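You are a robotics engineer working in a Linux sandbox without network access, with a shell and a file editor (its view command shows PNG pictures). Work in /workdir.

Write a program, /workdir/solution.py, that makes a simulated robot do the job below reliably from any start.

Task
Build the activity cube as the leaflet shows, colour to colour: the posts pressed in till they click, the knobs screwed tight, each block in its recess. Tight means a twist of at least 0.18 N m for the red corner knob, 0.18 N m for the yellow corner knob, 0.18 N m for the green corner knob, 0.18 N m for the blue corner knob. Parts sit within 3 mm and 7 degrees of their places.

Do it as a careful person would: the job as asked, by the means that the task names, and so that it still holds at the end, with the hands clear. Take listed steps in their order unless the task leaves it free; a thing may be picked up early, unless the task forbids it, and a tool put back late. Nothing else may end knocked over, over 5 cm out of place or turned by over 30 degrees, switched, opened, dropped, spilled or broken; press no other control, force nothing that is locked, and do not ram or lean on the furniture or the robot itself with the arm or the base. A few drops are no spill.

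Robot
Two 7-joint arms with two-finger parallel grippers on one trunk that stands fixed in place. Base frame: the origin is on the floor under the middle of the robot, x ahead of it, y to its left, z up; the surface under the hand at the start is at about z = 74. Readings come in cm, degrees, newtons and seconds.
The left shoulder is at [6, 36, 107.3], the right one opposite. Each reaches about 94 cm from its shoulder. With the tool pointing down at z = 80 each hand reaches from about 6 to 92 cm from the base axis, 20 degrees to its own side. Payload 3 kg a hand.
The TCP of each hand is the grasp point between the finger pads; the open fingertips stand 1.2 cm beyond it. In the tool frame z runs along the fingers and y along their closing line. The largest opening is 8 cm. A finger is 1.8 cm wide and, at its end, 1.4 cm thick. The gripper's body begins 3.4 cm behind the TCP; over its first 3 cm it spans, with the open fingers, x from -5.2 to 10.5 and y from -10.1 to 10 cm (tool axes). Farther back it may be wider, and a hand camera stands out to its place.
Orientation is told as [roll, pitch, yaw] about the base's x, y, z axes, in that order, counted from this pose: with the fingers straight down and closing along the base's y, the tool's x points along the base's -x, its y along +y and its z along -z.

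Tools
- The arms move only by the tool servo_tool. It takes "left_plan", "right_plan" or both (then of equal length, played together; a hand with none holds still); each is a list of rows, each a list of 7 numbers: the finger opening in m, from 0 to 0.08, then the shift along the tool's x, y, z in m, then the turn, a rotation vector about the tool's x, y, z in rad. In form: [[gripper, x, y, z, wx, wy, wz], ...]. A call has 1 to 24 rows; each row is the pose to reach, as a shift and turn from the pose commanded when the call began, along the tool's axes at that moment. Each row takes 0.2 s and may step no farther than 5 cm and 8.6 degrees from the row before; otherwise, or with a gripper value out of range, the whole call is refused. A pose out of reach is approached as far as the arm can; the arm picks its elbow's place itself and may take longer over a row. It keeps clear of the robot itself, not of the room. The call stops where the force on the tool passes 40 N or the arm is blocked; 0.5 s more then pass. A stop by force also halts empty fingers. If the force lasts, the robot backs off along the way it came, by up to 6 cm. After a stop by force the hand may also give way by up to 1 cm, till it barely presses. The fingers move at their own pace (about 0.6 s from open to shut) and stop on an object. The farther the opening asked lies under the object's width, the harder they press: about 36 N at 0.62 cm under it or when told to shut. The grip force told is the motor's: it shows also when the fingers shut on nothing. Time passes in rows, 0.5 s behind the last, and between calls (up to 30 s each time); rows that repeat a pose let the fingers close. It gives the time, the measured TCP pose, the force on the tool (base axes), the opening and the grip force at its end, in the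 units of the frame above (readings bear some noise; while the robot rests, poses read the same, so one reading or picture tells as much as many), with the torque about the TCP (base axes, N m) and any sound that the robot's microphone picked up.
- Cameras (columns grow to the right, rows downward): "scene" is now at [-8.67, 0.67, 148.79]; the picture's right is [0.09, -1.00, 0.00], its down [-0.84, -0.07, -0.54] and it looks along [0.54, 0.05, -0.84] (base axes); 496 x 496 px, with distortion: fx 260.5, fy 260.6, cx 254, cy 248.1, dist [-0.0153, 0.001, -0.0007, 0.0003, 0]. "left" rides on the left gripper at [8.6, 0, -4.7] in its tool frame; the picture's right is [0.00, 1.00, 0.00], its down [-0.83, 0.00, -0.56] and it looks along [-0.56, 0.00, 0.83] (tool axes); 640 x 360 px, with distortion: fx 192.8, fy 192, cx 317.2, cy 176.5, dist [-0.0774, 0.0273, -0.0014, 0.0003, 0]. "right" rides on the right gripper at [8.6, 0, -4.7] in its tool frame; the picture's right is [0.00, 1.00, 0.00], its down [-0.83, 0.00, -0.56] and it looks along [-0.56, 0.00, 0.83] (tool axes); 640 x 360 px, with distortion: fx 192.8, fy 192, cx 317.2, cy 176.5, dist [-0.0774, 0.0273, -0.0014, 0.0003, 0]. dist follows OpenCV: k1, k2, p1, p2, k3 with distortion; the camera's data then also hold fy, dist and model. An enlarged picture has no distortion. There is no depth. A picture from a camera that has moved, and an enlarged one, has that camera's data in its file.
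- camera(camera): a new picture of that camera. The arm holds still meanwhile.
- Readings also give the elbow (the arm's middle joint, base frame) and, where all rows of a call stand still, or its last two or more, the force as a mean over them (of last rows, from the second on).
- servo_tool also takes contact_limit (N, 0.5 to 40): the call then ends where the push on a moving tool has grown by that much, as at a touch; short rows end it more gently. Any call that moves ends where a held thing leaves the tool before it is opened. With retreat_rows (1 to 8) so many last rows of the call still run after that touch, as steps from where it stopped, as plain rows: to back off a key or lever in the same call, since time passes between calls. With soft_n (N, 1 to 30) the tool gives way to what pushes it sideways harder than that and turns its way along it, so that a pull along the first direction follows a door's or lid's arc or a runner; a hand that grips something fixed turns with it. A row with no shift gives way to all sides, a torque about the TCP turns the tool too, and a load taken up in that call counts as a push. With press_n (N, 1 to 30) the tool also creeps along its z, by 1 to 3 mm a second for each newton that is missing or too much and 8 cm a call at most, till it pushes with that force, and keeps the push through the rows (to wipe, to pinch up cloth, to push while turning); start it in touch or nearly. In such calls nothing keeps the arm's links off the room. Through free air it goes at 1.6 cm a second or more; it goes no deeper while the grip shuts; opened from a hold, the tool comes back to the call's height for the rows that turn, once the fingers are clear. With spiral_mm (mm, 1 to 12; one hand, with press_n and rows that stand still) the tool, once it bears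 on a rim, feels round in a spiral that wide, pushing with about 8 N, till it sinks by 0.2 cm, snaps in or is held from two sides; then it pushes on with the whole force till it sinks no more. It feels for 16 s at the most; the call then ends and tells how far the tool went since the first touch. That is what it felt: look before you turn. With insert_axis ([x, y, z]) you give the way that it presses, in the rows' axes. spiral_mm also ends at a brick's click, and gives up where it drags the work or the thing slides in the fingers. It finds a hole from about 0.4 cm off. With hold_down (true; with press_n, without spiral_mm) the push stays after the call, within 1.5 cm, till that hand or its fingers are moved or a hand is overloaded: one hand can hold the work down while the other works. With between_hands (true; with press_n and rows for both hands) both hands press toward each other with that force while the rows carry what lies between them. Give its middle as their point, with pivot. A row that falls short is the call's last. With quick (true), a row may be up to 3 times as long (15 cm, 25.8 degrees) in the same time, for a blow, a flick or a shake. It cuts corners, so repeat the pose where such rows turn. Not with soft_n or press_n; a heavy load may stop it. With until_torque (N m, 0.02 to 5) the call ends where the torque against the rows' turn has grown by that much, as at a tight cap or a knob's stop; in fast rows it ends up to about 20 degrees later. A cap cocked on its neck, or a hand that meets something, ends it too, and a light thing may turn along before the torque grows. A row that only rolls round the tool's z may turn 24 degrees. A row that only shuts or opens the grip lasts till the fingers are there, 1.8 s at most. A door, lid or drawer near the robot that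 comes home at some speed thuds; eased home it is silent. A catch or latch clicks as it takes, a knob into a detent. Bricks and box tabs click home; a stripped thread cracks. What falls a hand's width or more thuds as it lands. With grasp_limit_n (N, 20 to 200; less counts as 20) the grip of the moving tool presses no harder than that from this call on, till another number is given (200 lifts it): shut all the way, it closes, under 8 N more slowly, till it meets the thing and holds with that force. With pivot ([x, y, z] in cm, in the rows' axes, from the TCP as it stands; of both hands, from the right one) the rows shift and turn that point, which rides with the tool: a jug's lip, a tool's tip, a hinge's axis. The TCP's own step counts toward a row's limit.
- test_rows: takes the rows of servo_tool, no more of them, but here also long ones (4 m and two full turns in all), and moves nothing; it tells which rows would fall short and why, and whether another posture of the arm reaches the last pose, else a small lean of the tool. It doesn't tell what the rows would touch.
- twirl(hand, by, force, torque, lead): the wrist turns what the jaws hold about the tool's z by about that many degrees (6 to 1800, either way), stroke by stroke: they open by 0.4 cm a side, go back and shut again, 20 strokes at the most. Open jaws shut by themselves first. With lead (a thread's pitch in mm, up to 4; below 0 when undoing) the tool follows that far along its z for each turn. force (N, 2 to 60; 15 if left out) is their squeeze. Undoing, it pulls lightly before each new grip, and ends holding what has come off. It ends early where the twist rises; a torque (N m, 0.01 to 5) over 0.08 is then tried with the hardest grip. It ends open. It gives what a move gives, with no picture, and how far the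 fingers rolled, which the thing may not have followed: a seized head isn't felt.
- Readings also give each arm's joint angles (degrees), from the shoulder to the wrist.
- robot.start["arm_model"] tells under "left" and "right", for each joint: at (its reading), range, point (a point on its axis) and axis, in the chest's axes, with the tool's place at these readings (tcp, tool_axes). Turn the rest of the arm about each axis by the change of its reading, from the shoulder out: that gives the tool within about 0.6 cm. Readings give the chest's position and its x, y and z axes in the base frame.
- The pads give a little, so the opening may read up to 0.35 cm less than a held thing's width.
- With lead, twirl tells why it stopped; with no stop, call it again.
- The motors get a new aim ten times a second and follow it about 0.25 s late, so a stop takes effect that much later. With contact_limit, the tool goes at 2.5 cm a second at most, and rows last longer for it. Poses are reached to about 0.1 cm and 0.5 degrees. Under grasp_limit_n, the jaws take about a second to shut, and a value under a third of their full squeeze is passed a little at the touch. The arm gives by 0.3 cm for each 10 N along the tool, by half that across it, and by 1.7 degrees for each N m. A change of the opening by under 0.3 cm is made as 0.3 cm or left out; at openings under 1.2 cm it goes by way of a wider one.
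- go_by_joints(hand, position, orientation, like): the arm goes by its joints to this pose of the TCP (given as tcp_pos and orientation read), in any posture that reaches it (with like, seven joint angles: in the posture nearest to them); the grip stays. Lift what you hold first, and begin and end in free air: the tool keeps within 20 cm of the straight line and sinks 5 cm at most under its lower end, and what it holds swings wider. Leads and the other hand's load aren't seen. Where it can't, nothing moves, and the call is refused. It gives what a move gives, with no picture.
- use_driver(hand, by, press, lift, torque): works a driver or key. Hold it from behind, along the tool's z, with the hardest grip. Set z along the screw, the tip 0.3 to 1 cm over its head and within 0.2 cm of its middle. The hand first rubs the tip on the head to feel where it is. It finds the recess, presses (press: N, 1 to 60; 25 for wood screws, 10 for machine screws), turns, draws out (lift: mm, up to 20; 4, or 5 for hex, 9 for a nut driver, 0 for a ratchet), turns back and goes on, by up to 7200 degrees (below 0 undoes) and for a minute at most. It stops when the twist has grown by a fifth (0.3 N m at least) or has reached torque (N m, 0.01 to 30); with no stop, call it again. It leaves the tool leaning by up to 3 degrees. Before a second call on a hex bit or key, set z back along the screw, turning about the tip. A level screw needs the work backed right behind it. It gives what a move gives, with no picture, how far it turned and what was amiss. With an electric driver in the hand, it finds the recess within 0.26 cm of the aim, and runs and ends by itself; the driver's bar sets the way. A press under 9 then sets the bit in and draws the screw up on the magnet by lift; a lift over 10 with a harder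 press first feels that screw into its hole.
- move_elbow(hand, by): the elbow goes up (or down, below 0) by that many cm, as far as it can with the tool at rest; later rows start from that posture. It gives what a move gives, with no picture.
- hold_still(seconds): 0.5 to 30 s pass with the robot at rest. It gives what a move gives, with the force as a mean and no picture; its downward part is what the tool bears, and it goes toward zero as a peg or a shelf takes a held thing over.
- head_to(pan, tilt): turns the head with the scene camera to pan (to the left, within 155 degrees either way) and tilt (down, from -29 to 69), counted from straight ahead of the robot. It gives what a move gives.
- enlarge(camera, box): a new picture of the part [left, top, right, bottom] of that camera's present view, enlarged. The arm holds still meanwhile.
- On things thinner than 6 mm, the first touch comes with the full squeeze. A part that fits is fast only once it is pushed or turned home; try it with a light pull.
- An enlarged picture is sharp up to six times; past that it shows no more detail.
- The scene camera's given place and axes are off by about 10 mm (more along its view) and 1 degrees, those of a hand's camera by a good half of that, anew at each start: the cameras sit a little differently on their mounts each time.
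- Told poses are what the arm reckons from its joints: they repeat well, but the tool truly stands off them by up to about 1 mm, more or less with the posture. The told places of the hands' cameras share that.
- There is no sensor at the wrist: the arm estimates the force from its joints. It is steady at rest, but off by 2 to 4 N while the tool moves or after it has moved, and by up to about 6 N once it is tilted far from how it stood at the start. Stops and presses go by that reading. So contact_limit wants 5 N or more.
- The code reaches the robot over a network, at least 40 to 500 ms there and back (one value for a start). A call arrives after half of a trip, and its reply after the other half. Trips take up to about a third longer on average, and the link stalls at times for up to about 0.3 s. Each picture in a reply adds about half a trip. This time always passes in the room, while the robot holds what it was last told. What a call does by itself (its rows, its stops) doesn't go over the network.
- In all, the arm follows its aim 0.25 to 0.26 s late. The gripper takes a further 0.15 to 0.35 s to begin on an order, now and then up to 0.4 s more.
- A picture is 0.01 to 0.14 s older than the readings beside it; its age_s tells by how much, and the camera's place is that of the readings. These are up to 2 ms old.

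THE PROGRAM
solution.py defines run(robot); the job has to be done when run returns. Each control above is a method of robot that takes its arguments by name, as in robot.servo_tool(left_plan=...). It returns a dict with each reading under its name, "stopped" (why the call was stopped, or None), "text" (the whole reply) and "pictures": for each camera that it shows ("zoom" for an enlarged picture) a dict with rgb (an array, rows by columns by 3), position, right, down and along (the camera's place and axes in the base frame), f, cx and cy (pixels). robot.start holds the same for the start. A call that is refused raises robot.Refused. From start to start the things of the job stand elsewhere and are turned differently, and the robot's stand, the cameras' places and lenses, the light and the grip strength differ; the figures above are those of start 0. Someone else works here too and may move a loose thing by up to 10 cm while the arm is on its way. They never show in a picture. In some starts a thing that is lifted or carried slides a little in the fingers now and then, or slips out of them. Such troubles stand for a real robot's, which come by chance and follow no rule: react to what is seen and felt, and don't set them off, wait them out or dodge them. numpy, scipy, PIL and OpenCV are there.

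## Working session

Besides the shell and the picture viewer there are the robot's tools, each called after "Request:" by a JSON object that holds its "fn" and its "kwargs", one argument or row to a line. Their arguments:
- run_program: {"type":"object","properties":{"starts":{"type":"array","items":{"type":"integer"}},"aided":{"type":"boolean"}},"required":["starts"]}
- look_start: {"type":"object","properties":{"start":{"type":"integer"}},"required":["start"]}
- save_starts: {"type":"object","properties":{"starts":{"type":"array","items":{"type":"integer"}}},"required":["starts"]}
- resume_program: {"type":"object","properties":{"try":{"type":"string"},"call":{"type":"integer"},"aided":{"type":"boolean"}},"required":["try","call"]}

Start 0 reads:
time_s: 0.0
left_tcp_pos: [67.59, 17.54, 102.9]
left_orientation: [0.0, 0.0, 0.0]
left_contact_force: [0.0, 0.1, -0.1]
left_torque: [0.0, 0.0, 0.0]
left_width: 8.0
left_gripper_force: 0.0
left_joint angles: [11.7, 18.5, 5.6, 100.1, -2.0, 61.5, 18.0]
left_elbow: [23.29, 31.59, 134.68]
right_tcp_pos: [61.62, -29.31, 99.67]
right_orientation: [0.1, -0.1, 0.0]
right_contact_force: [0.0, -0.1, 0.0]
right_torque: [0.01, 0.0, 0.0]
right_width: 8.0
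right_gripper_force: 0.0
right_joint angles: [5.3, 6.8, 1.6, 121.5, -0.2, 51.6, 7.0]
right_elbow: [17.89, -34.69, 137.71]
chest position: [0.0, 0.01, 107.28]
chest axes: [[1.0, 0.0, 0.0], [0.0, 1.0, 0.0], [0.0, 0.0, 1.0]]
head pan, tilt: [5.0, 57.5]
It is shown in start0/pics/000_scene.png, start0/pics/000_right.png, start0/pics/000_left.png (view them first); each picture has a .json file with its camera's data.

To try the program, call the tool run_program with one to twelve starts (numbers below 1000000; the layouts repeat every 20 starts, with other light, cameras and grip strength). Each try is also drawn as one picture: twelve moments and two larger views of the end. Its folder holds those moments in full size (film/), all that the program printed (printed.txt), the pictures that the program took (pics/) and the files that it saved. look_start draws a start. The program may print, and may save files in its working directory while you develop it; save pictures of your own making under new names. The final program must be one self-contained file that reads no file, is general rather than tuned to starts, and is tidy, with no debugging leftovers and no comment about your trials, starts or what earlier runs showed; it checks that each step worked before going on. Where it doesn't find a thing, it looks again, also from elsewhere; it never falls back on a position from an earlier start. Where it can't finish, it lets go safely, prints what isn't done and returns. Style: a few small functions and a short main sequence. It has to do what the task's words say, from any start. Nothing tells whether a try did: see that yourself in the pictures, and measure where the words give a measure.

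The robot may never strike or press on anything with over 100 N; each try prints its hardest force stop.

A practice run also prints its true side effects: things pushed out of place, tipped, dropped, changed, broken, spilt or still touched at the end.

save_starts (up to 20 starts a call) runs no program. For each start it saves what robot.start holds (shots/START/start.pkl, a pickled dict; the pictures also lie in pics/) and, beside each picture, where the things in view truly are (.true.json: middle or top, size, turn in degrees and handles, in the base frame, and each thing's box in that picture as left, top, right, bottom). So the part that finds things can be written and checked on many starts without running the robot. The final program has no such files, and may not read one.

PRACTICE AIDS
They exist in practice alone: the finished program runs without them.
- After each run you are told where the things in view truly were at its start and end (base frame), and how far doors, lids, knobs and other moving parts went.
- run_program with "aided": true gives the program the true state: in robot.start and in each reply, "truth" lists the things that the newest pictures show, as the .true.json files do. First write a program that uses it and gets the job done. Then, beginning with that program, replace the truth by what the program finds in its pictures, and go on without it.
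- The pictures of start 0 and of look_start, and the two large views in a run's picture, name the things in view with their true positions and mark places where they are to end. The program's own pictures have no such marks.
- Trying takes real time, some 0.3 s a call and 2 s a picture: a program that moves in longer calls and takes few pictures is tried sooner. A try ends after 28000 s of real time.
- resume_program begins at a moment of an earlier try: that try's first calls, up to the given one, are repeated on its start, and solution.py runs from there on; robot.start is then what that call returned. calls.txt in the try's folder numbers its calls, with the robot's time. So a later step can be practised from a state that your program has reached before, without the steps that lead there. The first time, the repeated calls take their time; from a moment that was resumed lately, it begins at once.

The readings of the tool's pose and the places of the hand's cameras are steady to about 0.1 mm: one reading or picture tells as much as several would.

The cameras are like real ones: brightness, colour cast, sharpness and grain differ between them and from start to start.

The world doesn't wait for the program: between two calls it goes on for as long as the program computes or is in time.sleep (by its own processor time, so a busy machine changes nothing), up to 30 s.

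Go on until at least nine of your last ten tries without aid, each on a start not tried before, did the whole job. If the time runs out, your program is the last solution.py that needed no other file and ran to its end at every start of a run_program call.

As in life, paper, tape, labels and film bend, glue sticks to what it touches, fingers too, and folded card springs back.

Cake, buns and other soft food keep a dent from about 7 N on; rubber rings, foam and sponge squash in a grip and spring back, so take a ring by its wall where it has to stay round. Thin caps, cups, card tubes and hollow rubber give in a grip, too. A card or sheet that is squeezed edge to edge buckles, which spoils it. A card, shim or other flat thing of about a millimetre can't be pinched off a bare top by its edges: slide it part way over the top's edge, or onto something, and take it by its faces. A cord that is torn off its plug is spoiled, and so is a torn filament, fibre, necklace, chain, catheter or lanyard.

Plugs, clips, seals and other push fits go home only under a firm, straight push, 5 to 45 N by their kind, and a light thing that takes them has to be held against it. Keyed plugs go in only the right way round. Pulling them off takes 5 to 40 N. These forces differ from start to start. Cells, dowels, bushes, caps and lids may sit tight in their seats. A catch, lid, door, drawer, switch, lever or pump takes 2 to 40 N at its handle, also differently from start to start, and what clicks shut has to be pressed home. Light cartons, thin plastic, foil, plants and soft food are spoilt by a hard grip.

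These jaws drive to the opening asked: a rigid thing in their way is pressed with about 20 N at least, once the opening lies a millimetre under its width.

```bash
cd /workdir; ls -laR . | head -50; cat start0/pics/*.json; nproc; free -g; python3 -c "import cv2, scipy, numpy; print(cv2.__version__, scipy.__version__, numpy.__version__)"
```

```text
.:
total 16
drwxr-xr-x  4 agent agent 4096 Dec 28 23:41 .
drwxr-xr-x 22 root  root  4096 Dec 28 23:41 ..
drwxr-xr-x  2 agent agent 4096 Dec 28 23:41 pics
drwxr-xr-x  3 agent agent 4096 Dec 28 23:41 start0

./pics:
total 8
drwxr-xr-x 2 agent agent 4096 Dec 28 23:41 .
drwxr-xr-x 4 agent agent 4096 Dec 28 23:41 ..

./start0:
total 12
drwxr-xr-x 3 agent agent 4096 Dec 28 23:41 .
drwxr-xr-x 4 agent agent 4096 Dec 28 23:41 ..
drwxr-xr-x 2 agent agent 4096 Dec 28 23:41 pics

./start0/pics:
total 1008
drwxr-xr-x 2 agent agent   4096 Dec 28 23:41 .
drwxr-xr-x 3 agent agent   4096 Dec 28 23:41 ..
-rw-r--r-- 1 agent agent    271 Jan  1  1970 000_left.json
-rw-r--r-- 1 agent agent 311275 Jan  1  1970 000_left.png
-rw-r--r-- 1 agent agent    273 Jan  1  1970 000_right.json
-rw-r--r-- 1 agent agent 289200 Jan  1  1970 000_right.png
-rw-r--r-- 1 agent agent    272 Jan  1  1970 000_scene.json
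-rw-r--r-- 1 agent agent 409279 Jan  1  1970 000_scene.png
{"position": [58.97, 17.38, 107.62], "right": [0.0009, 1.0, -0.0019], "down": [0.8279, 0.0003, 0.561], "along": [0.561, -0.0021, -0.8279], "f": 192.8, "cx": 317.2, "cy": 176.5, "fy": 192.0, "dist": [-0.0774, 0.0273, -0.0014, 0.0003, 0], "model": "radial", "age_s": 0.031}{"position": [52.99, -29.28, 104.35], "right": [0.0014, 1.0, -0.0007], "down": [0.827, -0.0008, 0.5622], "along": [0.5622, -0.0014, -0.827], "f": 192.8, "cx": 317.2, "cy": 176.5, "fy": 192.0, "dist": [-0.0774, 0.0273, -0.0014, 0.0003, 0], "model": "radial", "age_s": 0.052}{"position": [-8.67, 0.67, 148.79], "right": [0.0866, -0.9962, 0.0], "down": [-0.8401, -0.073, -0.5375], "along": [0.5355, 0.0465, -0.8432], "f": 260.5, "cx": 254.0, "cy": 248.1, "fy": 260.6, "dist": [-0.0153, 0.001, -0.0007, 0.0003, 0], "model": "radial", "age_s": 0.041}2
               total        used        free      shared  buff/cache   available
Mem:               3           0           3           0           0           3
Swap:              0           0           0
4.12.0 1.16.1 2.3.5
```

View /workdir/start0/pics/000_scene.png

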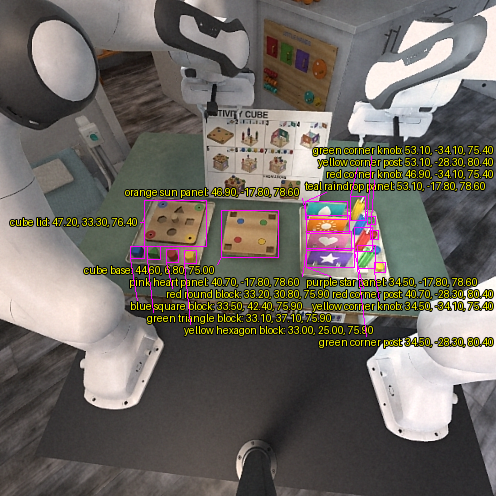

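View /workdir/start0/pics/000_right.png

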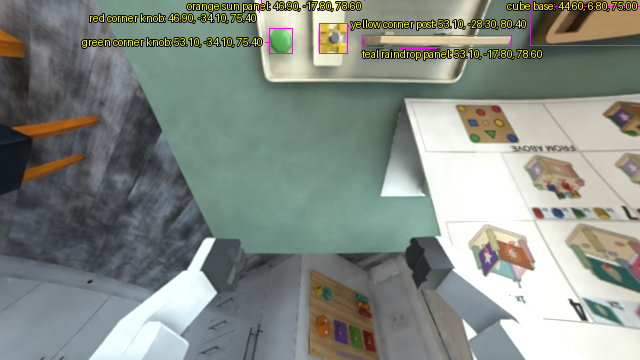

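View /workdir/start0/pics/000_left.png

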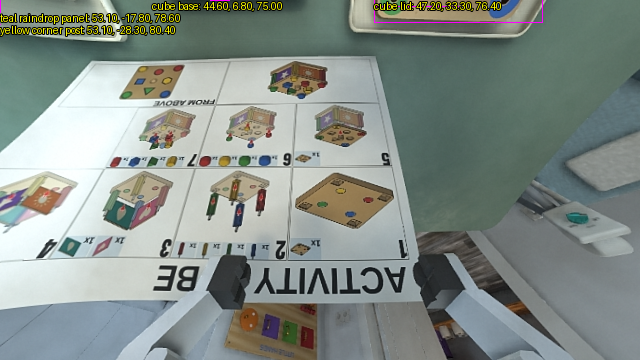

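Request:
{"fn": "save_starts", "kwargs": {
  "starts": [0,1,2,3,4,5,6,7,8,9,10,11,12,13,14,15,16,17,18,19]
}}

```text
shots/0: start.pkl, pics/000_scene.true.json, pics/000_right.true.json, pics/000_left.true.json
shots/1: start.pkl, pics/000_scene.true.json, pics/000_right.true.json, pics/000_left.true.json
shots/2: start.pkl, pics/000_scene.true.json, pics/000_right.true.json, pics/000_left.true.json
shots/3: start.pkl, pics/000_scene.true.json, pics/000_right.true.json, pics/000_left.true.json
shots/4: start.pkl, pics/000_scene.true.json, pics/000_right.true.json, pics/000_left.true.json
shots/5: start.pkl, pics/000_scene.true.json, pics/000_right.true.json, pics/000_left.true.json
shots/6: start.pkl, pics/000_scene.true.json, pics/000_right.true.json, pics/000_left.true.json
shots/7: start.pkl, pics/000_scene.true.json, pics/000_right.true.json, pics/000_left.true.json
shots/8: start.pkl, pics/000_scene.true.json, pics/000_right.true.json, pics/000_left.true.json
shots/9: start.pkl, pics/000_scene.true.json, pics/000_right.true.json, pics/000_left.true.json
shots/10: start.pkl, pics/000_scene.true.json, pics/000_right.true.json, pics/000_left.true.json
shots/11: start.pkl, pics/000_scene.true.json, pics/000_right.true.json, pics/000_left.true.json
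shots/12: start.pkl, pics/000_scene.true.json, pics/000_right.true.json, pics/000_left.true.json
shots/13: start.pkl, pics/000_scene.true.json, pics/000_right.true.json, pics/000_left.true.json
shots/14: start.pkl, pics/000_scene.true.json, pics/000_right.true.json, pics/000_left.true.json
shots/15: start.pkl, pics/000_scene.true.json, pics/000_right.true.json, pics/000_left.true.json
shots/16: start.pkl, pics/000_scene.true.json, pics/000_right.true.json, pics/000_left.true.json
shots/17: start.pkl, pics/000_scene.true.json, pics/000_right.true.json, pics/000_left.true.json
shots/18: start.pkl, pics/000_scene.true.json, pics/000_right.true.json, pics/000_left.true.json
shots/19: start.pkl, pics/000_scene.true.json, pics/000_right.true.json, pics/000_left.true.json
```

Request:
{"fn": "look_start", "kwargs": {
  "start": 1
}}

```text
time_s: 0.0
left_tcp_pos: [52.16, 17.39, 103.06]
left_orientation: [0.0, -0.1, -0.1]
left_contact_force: [-0.1, 0.0, 0.0]
left_torque: [0.0, 0.0, 0.0]
left_width: 8.01
left_gripper_force: 0.0
left_joint angles: [15.9, -5.8, 6.0, 131.7, 0.7, 54.0, 21.4]
left_elbow: [10.5, 33.8, 139.59]
right_tcp_pos: [53.66, -26.93, 103.87]
right_orientation: [0.0, 0.0, 0.0]
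right_contact_force: [-0.3, -0.4, 0.3]
right_torque: [0.02, -0.01, -0.02]
right_width: 8.01
right_gripper_force: 0.0
right_joint angles: [5.7, -8.5, 5.0, 133.4, 0.9, 55.1, 10.1]
right_elbow: [9.4, -34.9, 139.81]
chest position: [-0.01, 0.01, 107.3]
chest axes: [[1.0, 0.0002, 0.0], [-0.0002, 1.0, 0.0], [0.0, 0.0, 1.0]]
head pan, tilt: [0.0, 53.7]
pictures: runs/002_start1/pics/000_scene.png, runs/002_start1/pics/000_right.png, runs/002_start1/pics/000_left.png
```

```bash
cd /workdir; cat shots/0/pics/000_scene.true.json; echo; python3 -c "
import pickle
d=pickle.load(open('shots/0/start.pkl','rb'))
for k,v in d.items():
    if k=='pictures':
        for c,p in v.items(): print(c,{a:(b if a!='rgb' else b.shape) for a,b in p.items()})
    else: print(k,repr(v))
"; pip list 2>/dev/null
```

```text
{"time_s": 0.0, "things": [{"name": "cube base", "centre": [44.6, 6.8, 75.0], "size": [17.6, 17.6, 2.0], "yaw": -90.0, "tilt": 0, "foot_top_z": [74.0, 76.0], "box": [221, 210, 278, 257]}, {"name": "orange sun panel", "centre": [46.9, -17.8, 78.6], "size": [12.2, 0.6, 8.4], "yaw": -90.0, "tilt": 0, "foot_top_z": [74.4, 82.8], "box": [306, 215, 349, 233]}, {"name": "purple star panel", "centre": [34.5, -17.8, 78.6], "size": [12.2, 0.6, 8.4], "yaw": -90.0, "tilt": 0, "foot_top_z": [74.4, 82.8], "box": [306, 248, 354, 267]}, {"name": "teal raindrop panel", "centre": [53.1, -17.8, 78.6], "size": [12.2, 0.6, 8.4], "yaw": -90.0, "tilt": 0, "foot_top_z": [74.4, 82.8], "box": [305, 201, 347, 219]}, {"name": "pink heart panel", "centre": [40.7, -17.8, 78.6], "size": [12.2, 0.6, 8.4], "yaw": -90.0, "tilt": 0, "foot_top_z": [74.4, 82.8], "box": [306, 231, 351, 250]}, {"name": "cube lid", "centre": [47.2, 33.3, 76.4], "size": [17.6, 17.6, 4.0], "yaw": -92.0, "tilt": 0, "foot_top_z": [74.4, 78.4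], "box": [144, 200, 206, 246]}, {"name": "red round block", "centre": [33.2, 30.8, 75.9], "size": [2.9, 2.9, 3.0], "yaw": -92.0, "tilt": 0, "foot_top_z": [74.4, 77.4], "box": [166, 249, 178, 262]}, {"name": "blue square block", "centre": [33.5, 42.4, 75.9], "size": [2.7, 2.7, 3.0], "yaw": -92.0, "tilt": 0, "foot_top_z": [74.4, 77.4], "box": [130, 246, 144, 258]}, {"name": "green triangle block", "centre": [33.1, 37.1, 75.9], "size": [3.2, 3.6, 3.0], "yaw": -62.0, "tilt": 0, "foot_top_z": [74.4, 77.4], "box": [147, 246, 160, 259]}, {"name": "yellow hexagon block", "centre": [33.0, 25.0, 75.9], "size": [2.9, 3.3, 3.0], "yaw": -92.0, "tilt": 0, "foot_top_z": [74.4, 77.4], "box": [184, 250, 196, 263]}, {"name": "red corner post", "centre": [40.7, -28.3, 80.4], "size": [2.2, 2.2, 12.1], "yaw": -90.0, "tilt": 0, "foot_top_z": [74.4, 86.5], "box": [354, 227, 372, 251]}, {"name": "red corner knob", "centre": [46.9, -34.1, 75.4], "size": [2.7, 2.7, 2.0], "yaw": -135.0, "tilt": 0, "foot_top_z": [74.4, 76.4], "box": [370, 230, 378, 239]}, {"name": "yellow corner post", "centre": [53.1, -28.3, 80.4], "size": [2.2, 2.2, 12.1], "yaw": -90.0, "tilt": 0, "foot_top_z": [74.4, 86.5], "box": [350, 196, 365, 220]}, {"name": "yellow corner knob", "centre": [34.5, -34.1, 75.4], "size": [2.7, 2.7, 2.0], "yaw": -135.0, "tilt": 0, "foot_top_z": [74.4, 76.4], "box": [374, 262, 385, 272]}, {"name": "green corner post", "centre": [34.5, -28.3, 80.4], "size": [2.2, 2.2, 12.1], "yaw": -90.0, "tilt": 0, "foot_top_z": [74.4, 86.5], "box": [357, 245, 375, 268]}, {"name": "green corner knob", "centre": [53.1, -34.1, 75.4], "size": [2.7, 2.7, 2.0], "yaw": -135.0, "tilt": 0, "foot_top_z": [74.4, 76.4], "box": [367, 216, 375, 224]}]}
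stopped None
text 'time_s: 0.0\nleft_tcp_pos: [67.59, 17.54, 102.9]\nleft_orientation: [0.0, 0.0, 0.0]\nleft_contact_force: [0.0, 0.1, -0.1]\nleft_torque: [0.0, 0.0, 0.0]\nleft_width: 8.0\nleft_gripper_force: 0.0\nleft_joint angles: [11.7, 18.5, 5.6, 100.1, -2.0, 61.5, 18.0]\nleft_elbow: [23.29, 31.59, 134.68]\nright_tcp_pos: [61.62, -29.31, 99.67]\nright_orientation: [0.1, -0.1, 0.0]\nright_contact_force: [0.0, -0.1, 0.0]\nright_torque: [0.01, 0.0, 0.0]\nright_width: 8.0\nright_gripper_force: 0.0\nright_joint angles: [5.3, 6.8, 1.6, 121.5, -0.2, 51.6, 7.0]\nright_elbow: [17.89, -34.69, 137.71]\nchest position: [0.0, 0.01, 107.28]\nchest axes: [[1.0, 0.0, 0.0], [0.0, 1.0, 0.0], [0.0, 0.0, 1.0]]\nhead pan, tilt: [5.0, 57.5]'
time_s 0.0
left_tcp_pos [67.59, 17.54, 102.9]
left_orientation [0.0, 0.0, 0.0]
left_contact_force [0.0, 0.1, -0.1]
left_torque [0.0, 0.0, 0.0]
left_width 8.0
left_gripper_force 0.0
left_joint angles [11.7, 18.5, 5.6, 100.1, -2.0, 61.5, 18.0]
left_elbow [23.29, 31.59, 134.68]
right_tcp_pos [61.62, -29.31, 99.67]
right_orientation [0.1, -0.1, 0.0]
right_contact_force [0.0, -0.1, 0.0]
right_torque [0.01, 0.0, 0.0]
right_width 8.0
right_gripper_force 0.0
right_joint angles [5.3, 6.8, 1.6, 121.5, -0.2, 51.6, 7.0]
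right_elbow [17.89, -34.69, 137.71]
chest position [0.0, 0.01, 107.28]
chest axes [[1.0, 0.0, 0.0], [0.0, 1.0, 0.0], [0.0, 0.0, 1.0]]
head pan, tilt [5.0, 57.5]
scene {'position': array([ -8.67,   0.67, 148.79]), 'right': array([ 0.0866, -0.9962,  0.    ]), 'down': array([-0.8401, -0.073 , -0.5375]), 'along': array([ 0.5355,  0.0465, -0.8432]), 'f': 260.5, 'cx': 254.0, 'cy': 248.1, 'fy': 260.6, 'dist': array([-0.0153,  0.001 , -0.0007,  0.0003,  0.    ]), 'model': 'radial', 'age_s': 0.041, 'rgb': (496, 496, 3)}
right {'position': array([ 52.99, -29.28, 104.35]), 'right': array([ 1.4e-03,  1.0e+00, -7.0e-04]), 'down': array([ 8.270e-01, -8.000e-04,  5.622e-01]), 'along': array([ 0.5622, -0.0014, -0.827 ]), 'f': 192.8, 'cx': 317.2, 'cy': 176.5, 'fy': 192.0, 'dist': array([-0.0774,  0.0273, -0.0014,  0.0003,  0.    ]), 'model': 'radial', 'age_s': 0.052, 'rgb': (360, 640, 3)}
left {'position': array([ 58.97,  17.38, 107.62]), 'right': array([ 9.0e-04,  1.0e+00, -1.9e-03]), 'down': array([8.279e-01, 3.000e-04, 5.610e-01]), 'along': array([ 0.561 , -0.0021, -0.8279]), 'f': 192.8, 'cx': 317.2, 'cy': 176.5, 'fy': 192.0, 'dist': array([-0.0774,  0.0273, -0.0014,  0.0003,  0.    ]), 'model': 'radial', 'age_s': 0.031, 'rgb': (360, 640, 3)}
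arm_model {'left': {'at': [11.7, 18.5, 5.58, 100.07, -2.0, 61.51, 17.96], 'range': [[-164.0, 164.0], [-99.0, 99.0], [-164.0, 164.0], [6.0, 174.0], [-164.0, 164.0], [-33.0, 179.0], [-209.0, 119.0]], 'point': [[6.0, 36.0, 0.0], [6.0, 36.0, 0.0], [15.82, 33.97, 29.97], [23.28, 31.6, 27.36], [59.22, 20.26, 16.3], [59.22, 20.26, 16.3], [67.59, 17.54, 5.6]], 'axis': [[0.0, 0.0, -1.0], [0.2028, 0.9792, 0.0], [-0.3107, 0.0644, -0.9483], [0.2922, 0.9559, -0.0309], [-0.8362, 0.271, 0.4768], [0.3082, 0.9513, -0.0002], [-0.0001, 0.0003, 1.0]], 'slides': [False, False, False, False, False, False, False], 'tcp': [67.59, 17.54, -4.4], 'tool_axes': [[-1.0, -0.0002, -0.0001], [-0.0002, 1.0, -0.0003], [0.0001, -0.0003, -1.0]]}, 'right': {'at': [5.28, 6.84, 1.6, 121.5, -0.19, 51.58, 6.99], 'range': [[-164.0, 164.0], [-99.0, 99.0], [-164.0, 164.0], [6.0, 174.0], [-164.0, 164.0], [-33.0, 179.0], [-209.0, 119.0]], 'point': [[6.0, -36.0, 0.0], [6.0, -36.0, 0.0], [9.75, -35.65, 31.38], [17.88, -34.67, 30.39], [52.86, -30.4, 13.05], [52.86, -30.4, 13.05], [61.61, -29.33, 2.36]], 'axis': [[0.0, 0.0, 1.0], [-0.092, 0.9958, 0.0], [0.1186, 0.011, 0.9929], [-0.1195, 0.9928, 0.0033], [0.7785, 0.0958, -0.6203], [-0.1215, 0.9926, 0.0007], [0.0015, 0.0009, -1.0]], 'slides': [False, False, False, False, False, False, False], 'tcp': [61.62, -29.32, -7.64], 'tool_axes': [[-1.0, 0.0002, -0.0015], [0.0002, 1.0, 0.0009], [0.0015, 0.0009, -1.0]]}}
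```

View /workdir/runs/002_start1/pics/000_scene.png

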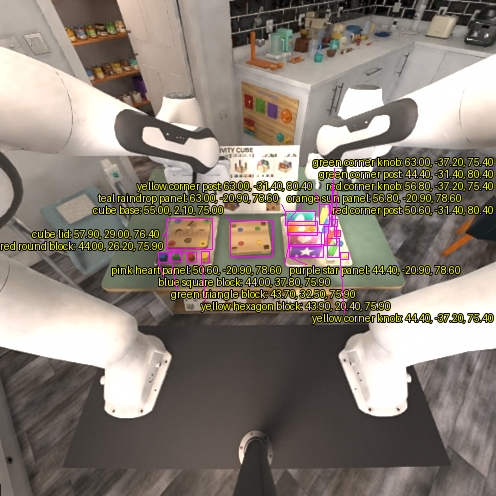

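```bash
cd /workdir; python3 -c "
import json,pickle
for s in range(20):
    d=pickle.load(open(f'shots/{s}/start.pkl','rb'))
    T={}
    for c in ['scene','left','right']:
        for t in json.load(open(f'shots/{s}/pics/000_{c}.true.json'))['things']: T[t['name']]=t
    print(s,d['left_tcp_pos'],d['right_tcp_pos'],d['head pan, tilt'],d['chest position'],d['pictures']['scene']['position'], len(T))
    for n in sorted(T): print('    ',n,T[n]['centre'],T[n]['yaw'],T[n]['size'])
" > /tmp/all.txt; grep -v '^    ' /tmp/all.txt; head -80 /tmp/all.txt
```

```text
0 [67.59, 17.54, 102.9] [61.62, -29.31, 99.67] [5.0, 57.5] [0.0, 0.01, 107.28] [ -8.67   0.67 148.79] 16
1 [52.16, 17.39, 103.06] [53.66, -26.93, 103.87] [0.0, 53.7] [-0.01, 0.01, 107.3] [-8.1600e+00 -1.0000e-02  1.4932e+02] 16
2 [60.29, 17.7, 102.37] [58.76, -33.01, 100.06] [4.2, 44.9] [-0.01, -0.01, 107.3] [ -7.21   0.67 150.66] 16
3 [54.64, 19.49, 98.42] [51.1, -26.51, 101.54] [1.9, 52.9] [0.0, -0.01, 107.3] [ -8.08   0.28 149.43] 16
4 [48.25, 5.15, 104.08] [44.6, -29.04, 105.17] [-1.3, 38.5] [0.0, -0.01, 107.3] [ -6.62  -0.23 151.72] 16
5 [51.39, 27.04, 99.19] [60.83, -29.35, 107.69] [8.8, 38.9] [-0.0, -0.0, 107.3] [ -6.77   1.5  151.64] 16
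6 [61.98, 11.62, 102.34] [47.75, -25.83, 100.97] [-1.7, 47.9] [0.01, 0.01, 107.3] [ -7.5   -0.26 150.19] 16
7 [64.9, 19.7, 105.22] [49.38, -24.95, 105.33] [1.8, 47.3] [0.02, 0.01, 107.29] [ -7.44   0.28 150.26] 16
8 [49.78, 21.84, 106.46] [51.79, -25.93, 99.68] [6.0, 43.7] [-0.02, 0.0, 107.31] [ -7.13   0.97 150.84] 16
9 [53.73, 23.25, 107.3] [53.46, -25.1, 104.62] [4.3, 46.2] [0.01, 0.01, 107.31] [ -7.35   0.69 150.45] 16
10 [47.9, 7.74, 104.76] [46.85, -32.57, 104.91] [1.2, 47.2] [-0.02, 0.01, 107.31] [ -7.43   0.2  150.29] 16
11 [50.44, 15.21, 105.12] [57.24, -35.63, 101.62] [7.0, 41.5] [0.01, 0.01, 107.3] [ -6.95   1.16 151.21] 16
12 [64.37, 16.56, 103.36] [45.32, -31.99, 104.99] [-3.6, 55.8] [-0.0, 0.0, 107.27] [ -8.45  -0.51 149.01] 16
13 [59.03, 25.08, 104.77] [50.4, -27.35, 105.56] [9.1, 46.5] [-0.01, 0.01, 107.29] [ -7.46   1.43 150.4 ] 16
14 [49.93, 13.74, 104.17] [51.39, -34.32, 102.09] [2.0, 42.8] [-0.01, 0.0, 107.3] [ -7.     0.32 150.99] 16
15 [65.55, 22.69, 102.4] [58.17, -20.01, 103.97] [5.8, 57.9] [0.0, 0.01, 107.3] [ -8.74   0.78 148.73] 16
16 [49.5, 18.13, 105.77] [57.23, -28.17, 98.31] [0.6, 47.1] [0.01, -0.02, 107.29] [-7.420e+00  9.000e-02  1.503e+02] 16
17 [53.0, 17.56, 98.28] [55.51, -26.84, 104.39] [4.6, 47.2] [0.02, -0.01, 107.31] [ -7.46   0.72 150.29] 16
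18 [50.05, 21.29, 98.73] [62.93, -29.09, 98.67] [5.6, 47.8] [0.01, -0.01, 107.31] [ -7.53   0.87 150.2 ] 16
19 [58.44, 17.99, 103.14] [44.82, -29.48, 106.09] [-1.2, 42.9] [-0.01, 0.01, 107.3] [ -6.99  -0.19 150.99] 16
0 [67.59, 17.54, 102.9] [61.62, -29.31, 99.67] [5.0, 57.5] [0.0, 0.01, 107.28] [ -8.67   0.67 148.79] 16
     blue square block [33.5, 42.4, 75.9] -92.0 [2.7, 2.7, 3.0]
     cube base [44.6, 6.8, 75.0] -90.0 [17.6, 17.6, 2.0]
     cube lid [47.2, 33.3, 76.4] -92.0 [17.6, 17.6, 4.0]
     green corner knob [53.1, -34.1, 75.4] -135.0 [2.7, 2.7, 2.0]
     green corner post [34.5, -28.3, 80.4] -90.0 [2.2, 2.2, 12.1]
     green triangle block [33.1, 37.1, 75.9] -62.0 [3.2, 3.6, 3.0]
     orange sun panel [46.9, -17.8, 78.6] -90.0 [12.2, 0.6, 8.4]
     pink heart panel [40.7, -17.8, 78.6] -90.0 [12.2, 0.6, 8.4]
     purple star panel [34.5, -17.8, 78.6] -90.0 [12.2, 0.6, 8.4]
     red corner knob [46.9, -34.1, 75.4] -135.0 [2.7, 2.7, 2.0]
     red corner post [40.7, -28.3, 80.4] -90.0 [2.2, 2.2, 12.1]
     red round block [33.2, 30.8, 75.9] -92.0 [2.9, 2.9, 3.0]
     teal raindrop panel [53.1, -17.8, 78.6] -90.0 [12.2, 0.6, 8.4]
     yellow corner knob [34.5, -34.1, 75.4] -135.0 [2.7, 2.7, 2.0]
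     yellow corner post [53.1, -28.3, 80.4] -90.0 [2.2, 2.2, 12.1]
     yellow hexagon block [33.0, 25.0, 75.9] -92.0 [2.9, 3.3, 3.0]
1 [52.16, 17.39, 103.06] [53.66, -26.93, 103.87] [0.0, 53.7] [-0.01, 0.01, 107.3] [-8.1600e+00 -1.0000e-02  1.4932e+02] 16
     blue square block [44.0, 37.8, 75.9] -90.0 [2.7, 2.7, 3.0]
     cube base [55.0, 2.1, 75.0] -86.0 [17.6, 17.6, 2.0]
     cube lid [57.9, 29.0, 76.4] -90.0 [17.6, 17.6, 4.0]
     green corner knob [63.0, -37.2, 75.4] -135.0 [2.7, 2.7, 2.0]
     green corner post [44.4, -31.4, 80.4] -90.0 [2.2, 2.2, 12.1]
     green triangle block [43.7, 32.5, 75.9] -60.0 [3.2, 3.6, 3.0]
     orange sun panel [56.8, -20.9, 78.6] -90.0 [12.2, 0.6, 8.4]
     pink heart panel [50.6, -20.9, 78.6] -90.0 [12.2, 0.6, 8.4]
     purple star panel [44.4, -20.9, 78.6] -90.0 [12.2, 0.6, 8.4]
     red corner knob [56.8, -37.2, 75.4] -135.0 [2.7, 2.7, 2.0]
     red corner post [50.6, -31.4, 80.4] -90.0 [2.2, 2.2, 12.1]
     red round block [44.0, 26.2, 75.9] -90.0 [2.9, 2.9, 3.0]
     teal raindrop panel [63.0, -20.9, 78.6] -90.0 [12.2, 0.6, 8.4]
     yellow corner knob [44.4, -37.2, 75.4] -135.0 [2.7, 2.7, 2.0]
     yellow corner post [63.0, -31.4, 80.4] -90.0 [2.2, 2.2, 12.1]
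     yellow hexagon block [43.9, 20.4, 75.9] -90.0 [2.9, 3.3, 3.0]
2 [60.29, 17.7, 102.37] [58.76, -33.01, 100.06] [4.2, 44.9] [-0.01, -0.01, 107.3] [ -7.21   0.67 150.66] 16
     blue square block [44.1, 43.0, 75.9] -90.0 [2.7, 2.7, 3.0]
     cube base [55.4, 7.8, 75.0] -90.0 [17.6, 17.6, 2.0]
     cube lid [58.0, 34.3, 76.4] -90.0 [17.6, 17.6, 4.0]
     green corner knob [63.7, -30.5, 75.4] -135.0 [2.7, 2.7, 2.0]
     green corner post [45.1, -24.7, 80.4] -90.0 [2.2, 2.2, 12.1]
     green triangle block [43.8, 37.7, 75.9] -60.0 [3.2, 3.6, 3.0]
     orange sun panel [57.5, -14.2, 78.6] -90.0 [12.2, 0.6, 8.4]
     pink heart panel [51.3, -14.2, 78.6] -90.0 [12.2, 0.6, 8.4]
     purple star panel [45.1, -14.2, 78.6] -90.0 [12.2, 0.6, 8.4]
     red corner knob [57.5, -30.5, 75.4] -135.0 [2.7, 2.7, 2.0]
     red corner post [51.3, -24.7, 80.4] -90.0 [2.2, 2.2, 12.1]
     red round block [44.1, 31.4, 75.9] -90.0 [2.9, 2.9, 3.0]
     teal raindrop panel [63.7, -14.2, 78.6] -90.0 [12.2, 0.6, 8.4]
     yellow corner knob [45.1, -30.5, 75.4] -135.0 [2.7, 2.7, 2.0]
     yellow corner post [63.7, -24.7, 80.4] -90.0 [2.2, 2.2, 12.1]
     yellow hexagon block [44.1, 25.6, 75.9] -90.0 [2.9, 3.3, 3.0]
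3 [54.64, 19.49, 98.42] [51.1, -26.51, 101.54] [1.9, 52.9] [0.0, -0.01, 107.3] [ -8.08   0.28 149.43] 16
     blue square block [50.9, 38.9, 75.9] -90.0 [2.7, 2.7, 3.0]
     cube base [62.2, 3.8, 75.0] -91.0 [17.6, 17.6, 2.0]
     cube lid [64.8, 30.1, 76.4] -90.0 [17.6, 17.6, 4.0]
     green corner knob [70.7, -37.6, 75.4] -135.0 [2.7, 2.7, 2.0]
     green corner post [52.1, -31.8, 80.4] -90.0 [2.2, 2.2, 12.1]
     green triangle block [50.6, 33.5, 75.9] -60.0 [3.2, 3.6, 3.0]
     orange sun panel [64.5, -21.3, 78.6] -90.0 [12.2, 0.6, 8.4]
     pink heart panel [58.3, -21.3, 78.6] -90.0 [12.2, 0.6, 8.4]
     purple star panel [52.1, -21.3, 78.6] -90.0 [12.2, 0.6, 8.4]
     red corner knob [64.5, -37.6, 75.4] -135.0 [2.7, 2.7, 2.0]
     red corner post [58.3, -31.8, 80.4] -90.0 [2.2, 2.2, 12.1]
     red round block [50.8, 27.3, 75.9] -90.0 [2.9, 2.9, 3.0]
     teal raindrop panel [70.7, -21.3, 78.6] -90.0 [12.2, 0.6, 8.4]
     yellow corner knob [52.1, -37.6, 75.4] -135.0 [2.7, 2.7, 2.0]
     yellow corner post [70.7, -31.8, 80.4] -90.0 [2.2, 2.2, 12.1]
     yellow hexagon block [50.8, 21.5, 75.9] -90.0 [2.9, 3.3, 3.0]
4 [48.25, 5.15, 104.08] [44.6, -29.04, 105.17] [-1.3, 38.5] [0.0, -0.01, 107.3] [ -6.62  -0.23 151.72] 16
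     blue square block [48.2, 35.9, 75.9] -94.0 [2.7, 2.7, 3.0]
     cube base [59.0, -2.8, 75.0] -90.0 [17.6, 17.6, 2.0]
     cube lid [61.5, 26.3, 76.4] -94.0 [17.6, 17.6, 4.0]
     green corner knob [66.5, -40.8, 75.4] -135.0 [2.7, 2.7, 2.0]
     green corner post [47.9, -35.1, 80.4] -90.0 [2.2, 2.2, 12.1]
     green triangle block [47.6, 30.6, 75.9] -64.0 [3.2, 3.6, 3.0]
     orange sun panel [60.2, -24.5, 78.6] -90.0 [12.2, 0.6, 8.4]
     pink heart panel [54.0, -24.6, 78.6] -90.0 [12.2, 0.6, 8.4]
     purple star panel [47.8, -24.6, 78.6] -90.0 [12.2, 0.6, 8.4]
     red corner knob [60.3, -40.8, 75.4] -135.0 [2.7, 2.7, 2.0]
     red corner post [54.1, -35.1, 80.4] -90.0 [2.2, 2.2, 12.1]
```

```bash
cd /workdir; mkdir -p my; python3 -c "
import pickle,cv2,numpy as np
ims=[]
for s in range(20):
    d=pickle.load(open(f'shots/{s}/start.pkl','rb'))
    im=d['pictures']['scene']['rgb'][100:340,90:420]
    im=cv2.resize(im,None,fx=1.5,fy=1.5,interpolation=cv2.INTER_CUBIC)
    cv2.putText(im,str(s),(5,25),0,0.9,(255,255,0),2)
    ims.append(im)
for k in range(2):
    pass
g=np.vstack([np.hstack(ims[i*4:i*4+4]) for i in range(5)])
cv2.imwrite('my/all.png',g[...,::-1])
"
```

```text
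(no output)
```

View /workdir/my/all.png

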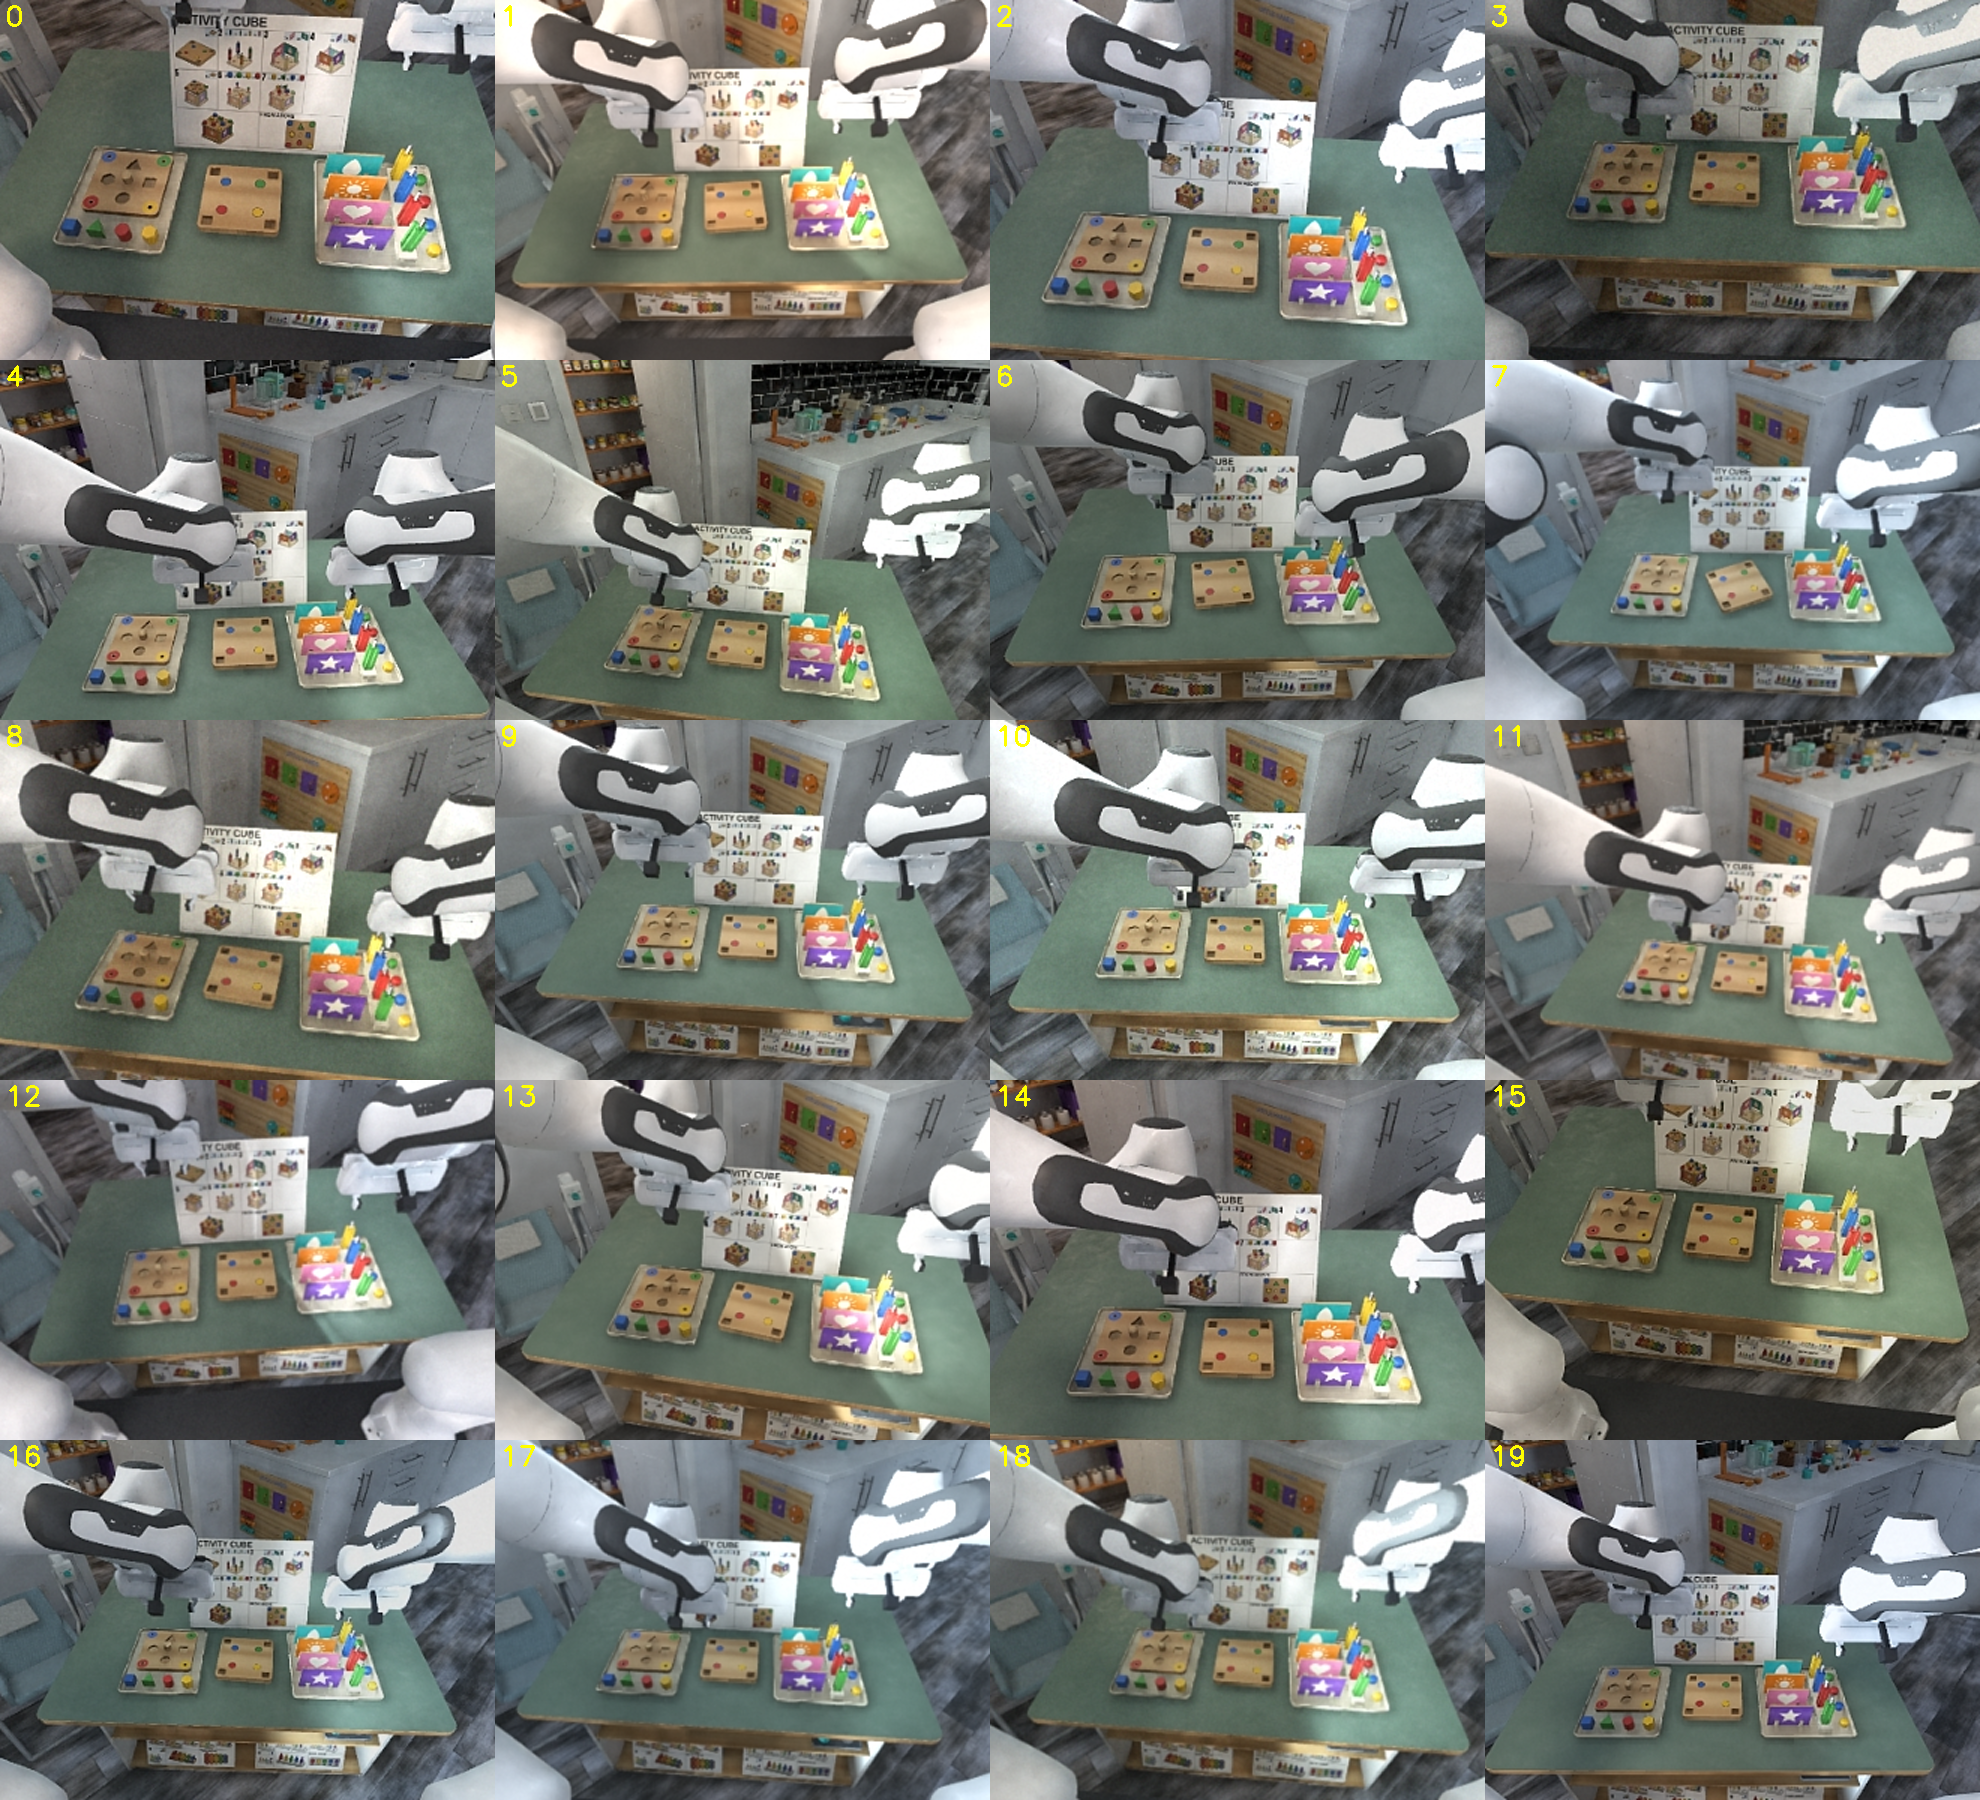

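```bash
cd /workdir; python3 -c "
import json,pickle
for s in range(20):
    T={}
    for c in ['scene','left','right']:
        for t in json.load(open(f'shots/{s}/pics/000_{c}.true.json'))['things']: T[t['name']]=t
    print(s,*[(T[n]['centre'],T[n]['yaw']) for n in ['cube base','cube lid','purple star panel','teal raindrop panel','yellow corner knob']])
"
cat > solution.py <<'E'
import numpy as np, cv2
from scipy.spatial.transform import Rotation as Rot
def run(robot):
    print(robot.start.keys())
    r=robot.go_by_joints(hand='left',position=[45,45,105],orientation=[0,0,0])
    print(r['text'])
    r=robot.go_by_joints(hand='right',position=[45,-45,105],orientation=[0,0,0])
    print(r['text'])
    r=robot.camera(camera='scene')
    print(r['text'])
    for box in ([200,100,283,183],[255,100,338,183],[200,140,283,223],[255,140,338,223],[135,190,218,273],[210,190,293,273],[300,190,390,280]):
        r=robot.enlarge(camera='scene',box=box)
        print(r['text'], {k:v for k,v in r['pictures']['zoom'].items() if k!='rgb'}, r['pictures']['zoom']['rgb'].shape)
E
```

```text
0 ([44.6, 6.8, 75.0], -90.0) ([47.2, 33.3, 76.4], -92.0) ([34.5, -17.8, 78.6], -90.0) ([53.1, -17.8, 78.6], -90.0) ([34.5, -34.1, 75.4], -135.0)
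1 ([55.0, 2.1, 75.0], -86.0) ([57.9, 29.0, 76.4], -90.0) ([44.4, -20.9, 78.6], -90.0) ([63.0, -20.9, 78.6], -90.0) ([44.4, -37.2, 75.4], -135.0)
2 ([55.4, 7.8, 75.0], -90.0) ([58.0, 34.3, 76.4], -90.0) ([45.1, -14.2, 78.6], -90.0) ([63.7, -14.2, 78.6], -90.0) ([45.1, -30.5, 75.4], -135.0)
3 ([62.2, 3.8, 75.0], -91.0) ([64.8, 30.1, 76.4], -90.0) ([52.1, -21.3, 78.6], -90.0) ([70.7, -21.3, 78.6], -90.0) ([52.1, -37.6, 75.4], -135.0)
4 ([59.0, -2.8, 75.0], -90.0) ([61.5, 26.3, 76.4], -94.0) ([47.8, -24.6, 78.6], -90.0) ([66.4, -24.5, 78.6], -90.0) ([47.9, -40.9, 75.4], -135.0)
5 ([59.0, 11.3, 75.0], -90.0) ([61.5, 37.8, 76.4], -90.0) ([48.4, -10.4, 78.6], -90.0) ([67.0, -10.5, 78.6], -90.0) ([48.3, -26.7, 75.4], -135.0)
6 ([59.5, 0.6, 75.0], -84.0) ([61.5, 27.5, 76.4], -89.0) ([48.6, -24.8, 78.6], -90.0) ([67.2, -24.8, 78.6], -90.0) ([48.6, -41.1, 75.4], -135.0)
7 ([60.6, 3.3, 75.0], -66.0) ([64.9, 30.7, 76.4], -92.0) ([52.2, -21.3, 78.6], -90.0) ([70.8, -21.3, 78.6], -90.0) ([52.2, -37.6, 75.4], -135.0)
8 ([62.4, 8.0, 75.0], -95.0) ([64.6, 34.8, 76.4], -93.0) ([52.2, -14.2, 78.6], -90.0) ([70.8, -14.2, 78.6], -90.0) ([52.2, -30.5, 75.4], -135.0)
9 ([65.7, 5.2, 75.0], -90.0) ([68.3, 31.1, 76.4], -89.0) ([55.7, -17.8, 78.6], -90.0) ([74.3, -17.8, 78.6], -90.0) ([55.7, -34.1, 75.4], -135.0)
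10 ([62.5, 0.7, 75.0], -90.0) ([65.0, 27.2, 76.4], -90.0) ([52.2, -21.3, 78.6], -90.0) ([70.8, -21.3, 78.6], -90.0) ([52.2, -37.6, 75.4], -135.0)
11 ([66.1, 5.0, 75.0], -91.0) ([68.6, 30.8, 76.4], -90.0) ([55.7, -17.8, 78.6], -90.0) ([74.3, -17.7, 78.6], -90.0) ([55.7, -34.1, 75.4], -135.0)
12 ([51.9, -2.8, 75.0], -90.0) ([54.4, 23.7, 76.4], -90.0) ([41.5, -24.8, 78.6], -90.0) ([60.1, -24.8, 78.6], -90.0) ([41.5, -41.1, 75.4], -135.0)
13 ([61.5, 8.9, 75.0], -96.0) ([64.7, 35.6, 76.4], -88.0) ([52.2, -14.2, 78.6], -90.0) ([70.8, -14.2, 78.6], -90.0) ([52.2, -30.5, 75.4], -135.0)
14 ([59.0, 4.2, 75.0], -90.0) ([61.5, 30.8, 76.4], -90.0) ([48.6, -17.8, 78.6], -90.0) ([67.2, -17.8, 78.6], -90.0) ([48.6, -34.1, 75.4], -135.0)
15 ([59.0, 11.3, 75.0], -90.0) ([61.5, 37.8, 76.4], -90.0) ([48.6, -10.7, 78.6], -90.0) ([67.2, -10.7, 78.6], -90.0) ([48.6, -27.0, 75.4], -135.0)
16 ([62.1, 1.2, 75.0], -93.0) ([65.0, 27.2, 76.4], -90.0) ([52.2, -21.3, 78.6], -90.0) ([70.8, -21.3, 78.6], -90.0) ([52.2, -37.6, 75.4], -135.0)
17 ([62.5, 7.8, 75.0], -90.0) ([64.4, 34.9, 76.4], -90.0) ([52.2, -14.2, 78.6], -90.0) ([70.8, -14.2, 78.6], -90.0) ([52.2, -30.5, 75.4], -135.0)
18 ([59.0, 4.3, 75.0], -90.0) ([61.5, 30.8, 76.4], -90.0) ([48.6, -17.8, 78.6], -90.0) ([67.2, -17.8, 78.6], -90.0) ([48.6, -34.1, 75.4], -135.0)
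19 ([59.0, 4.3, 75.0], -90.0) ([61.5, 30.8, 76.4], -90.0) ([48.6, -17.8, 78.6], -90.0) ([67.2, -17.8, 78.6], -90.0) ([48.6, -34.1, 75.4], -135.0)
```

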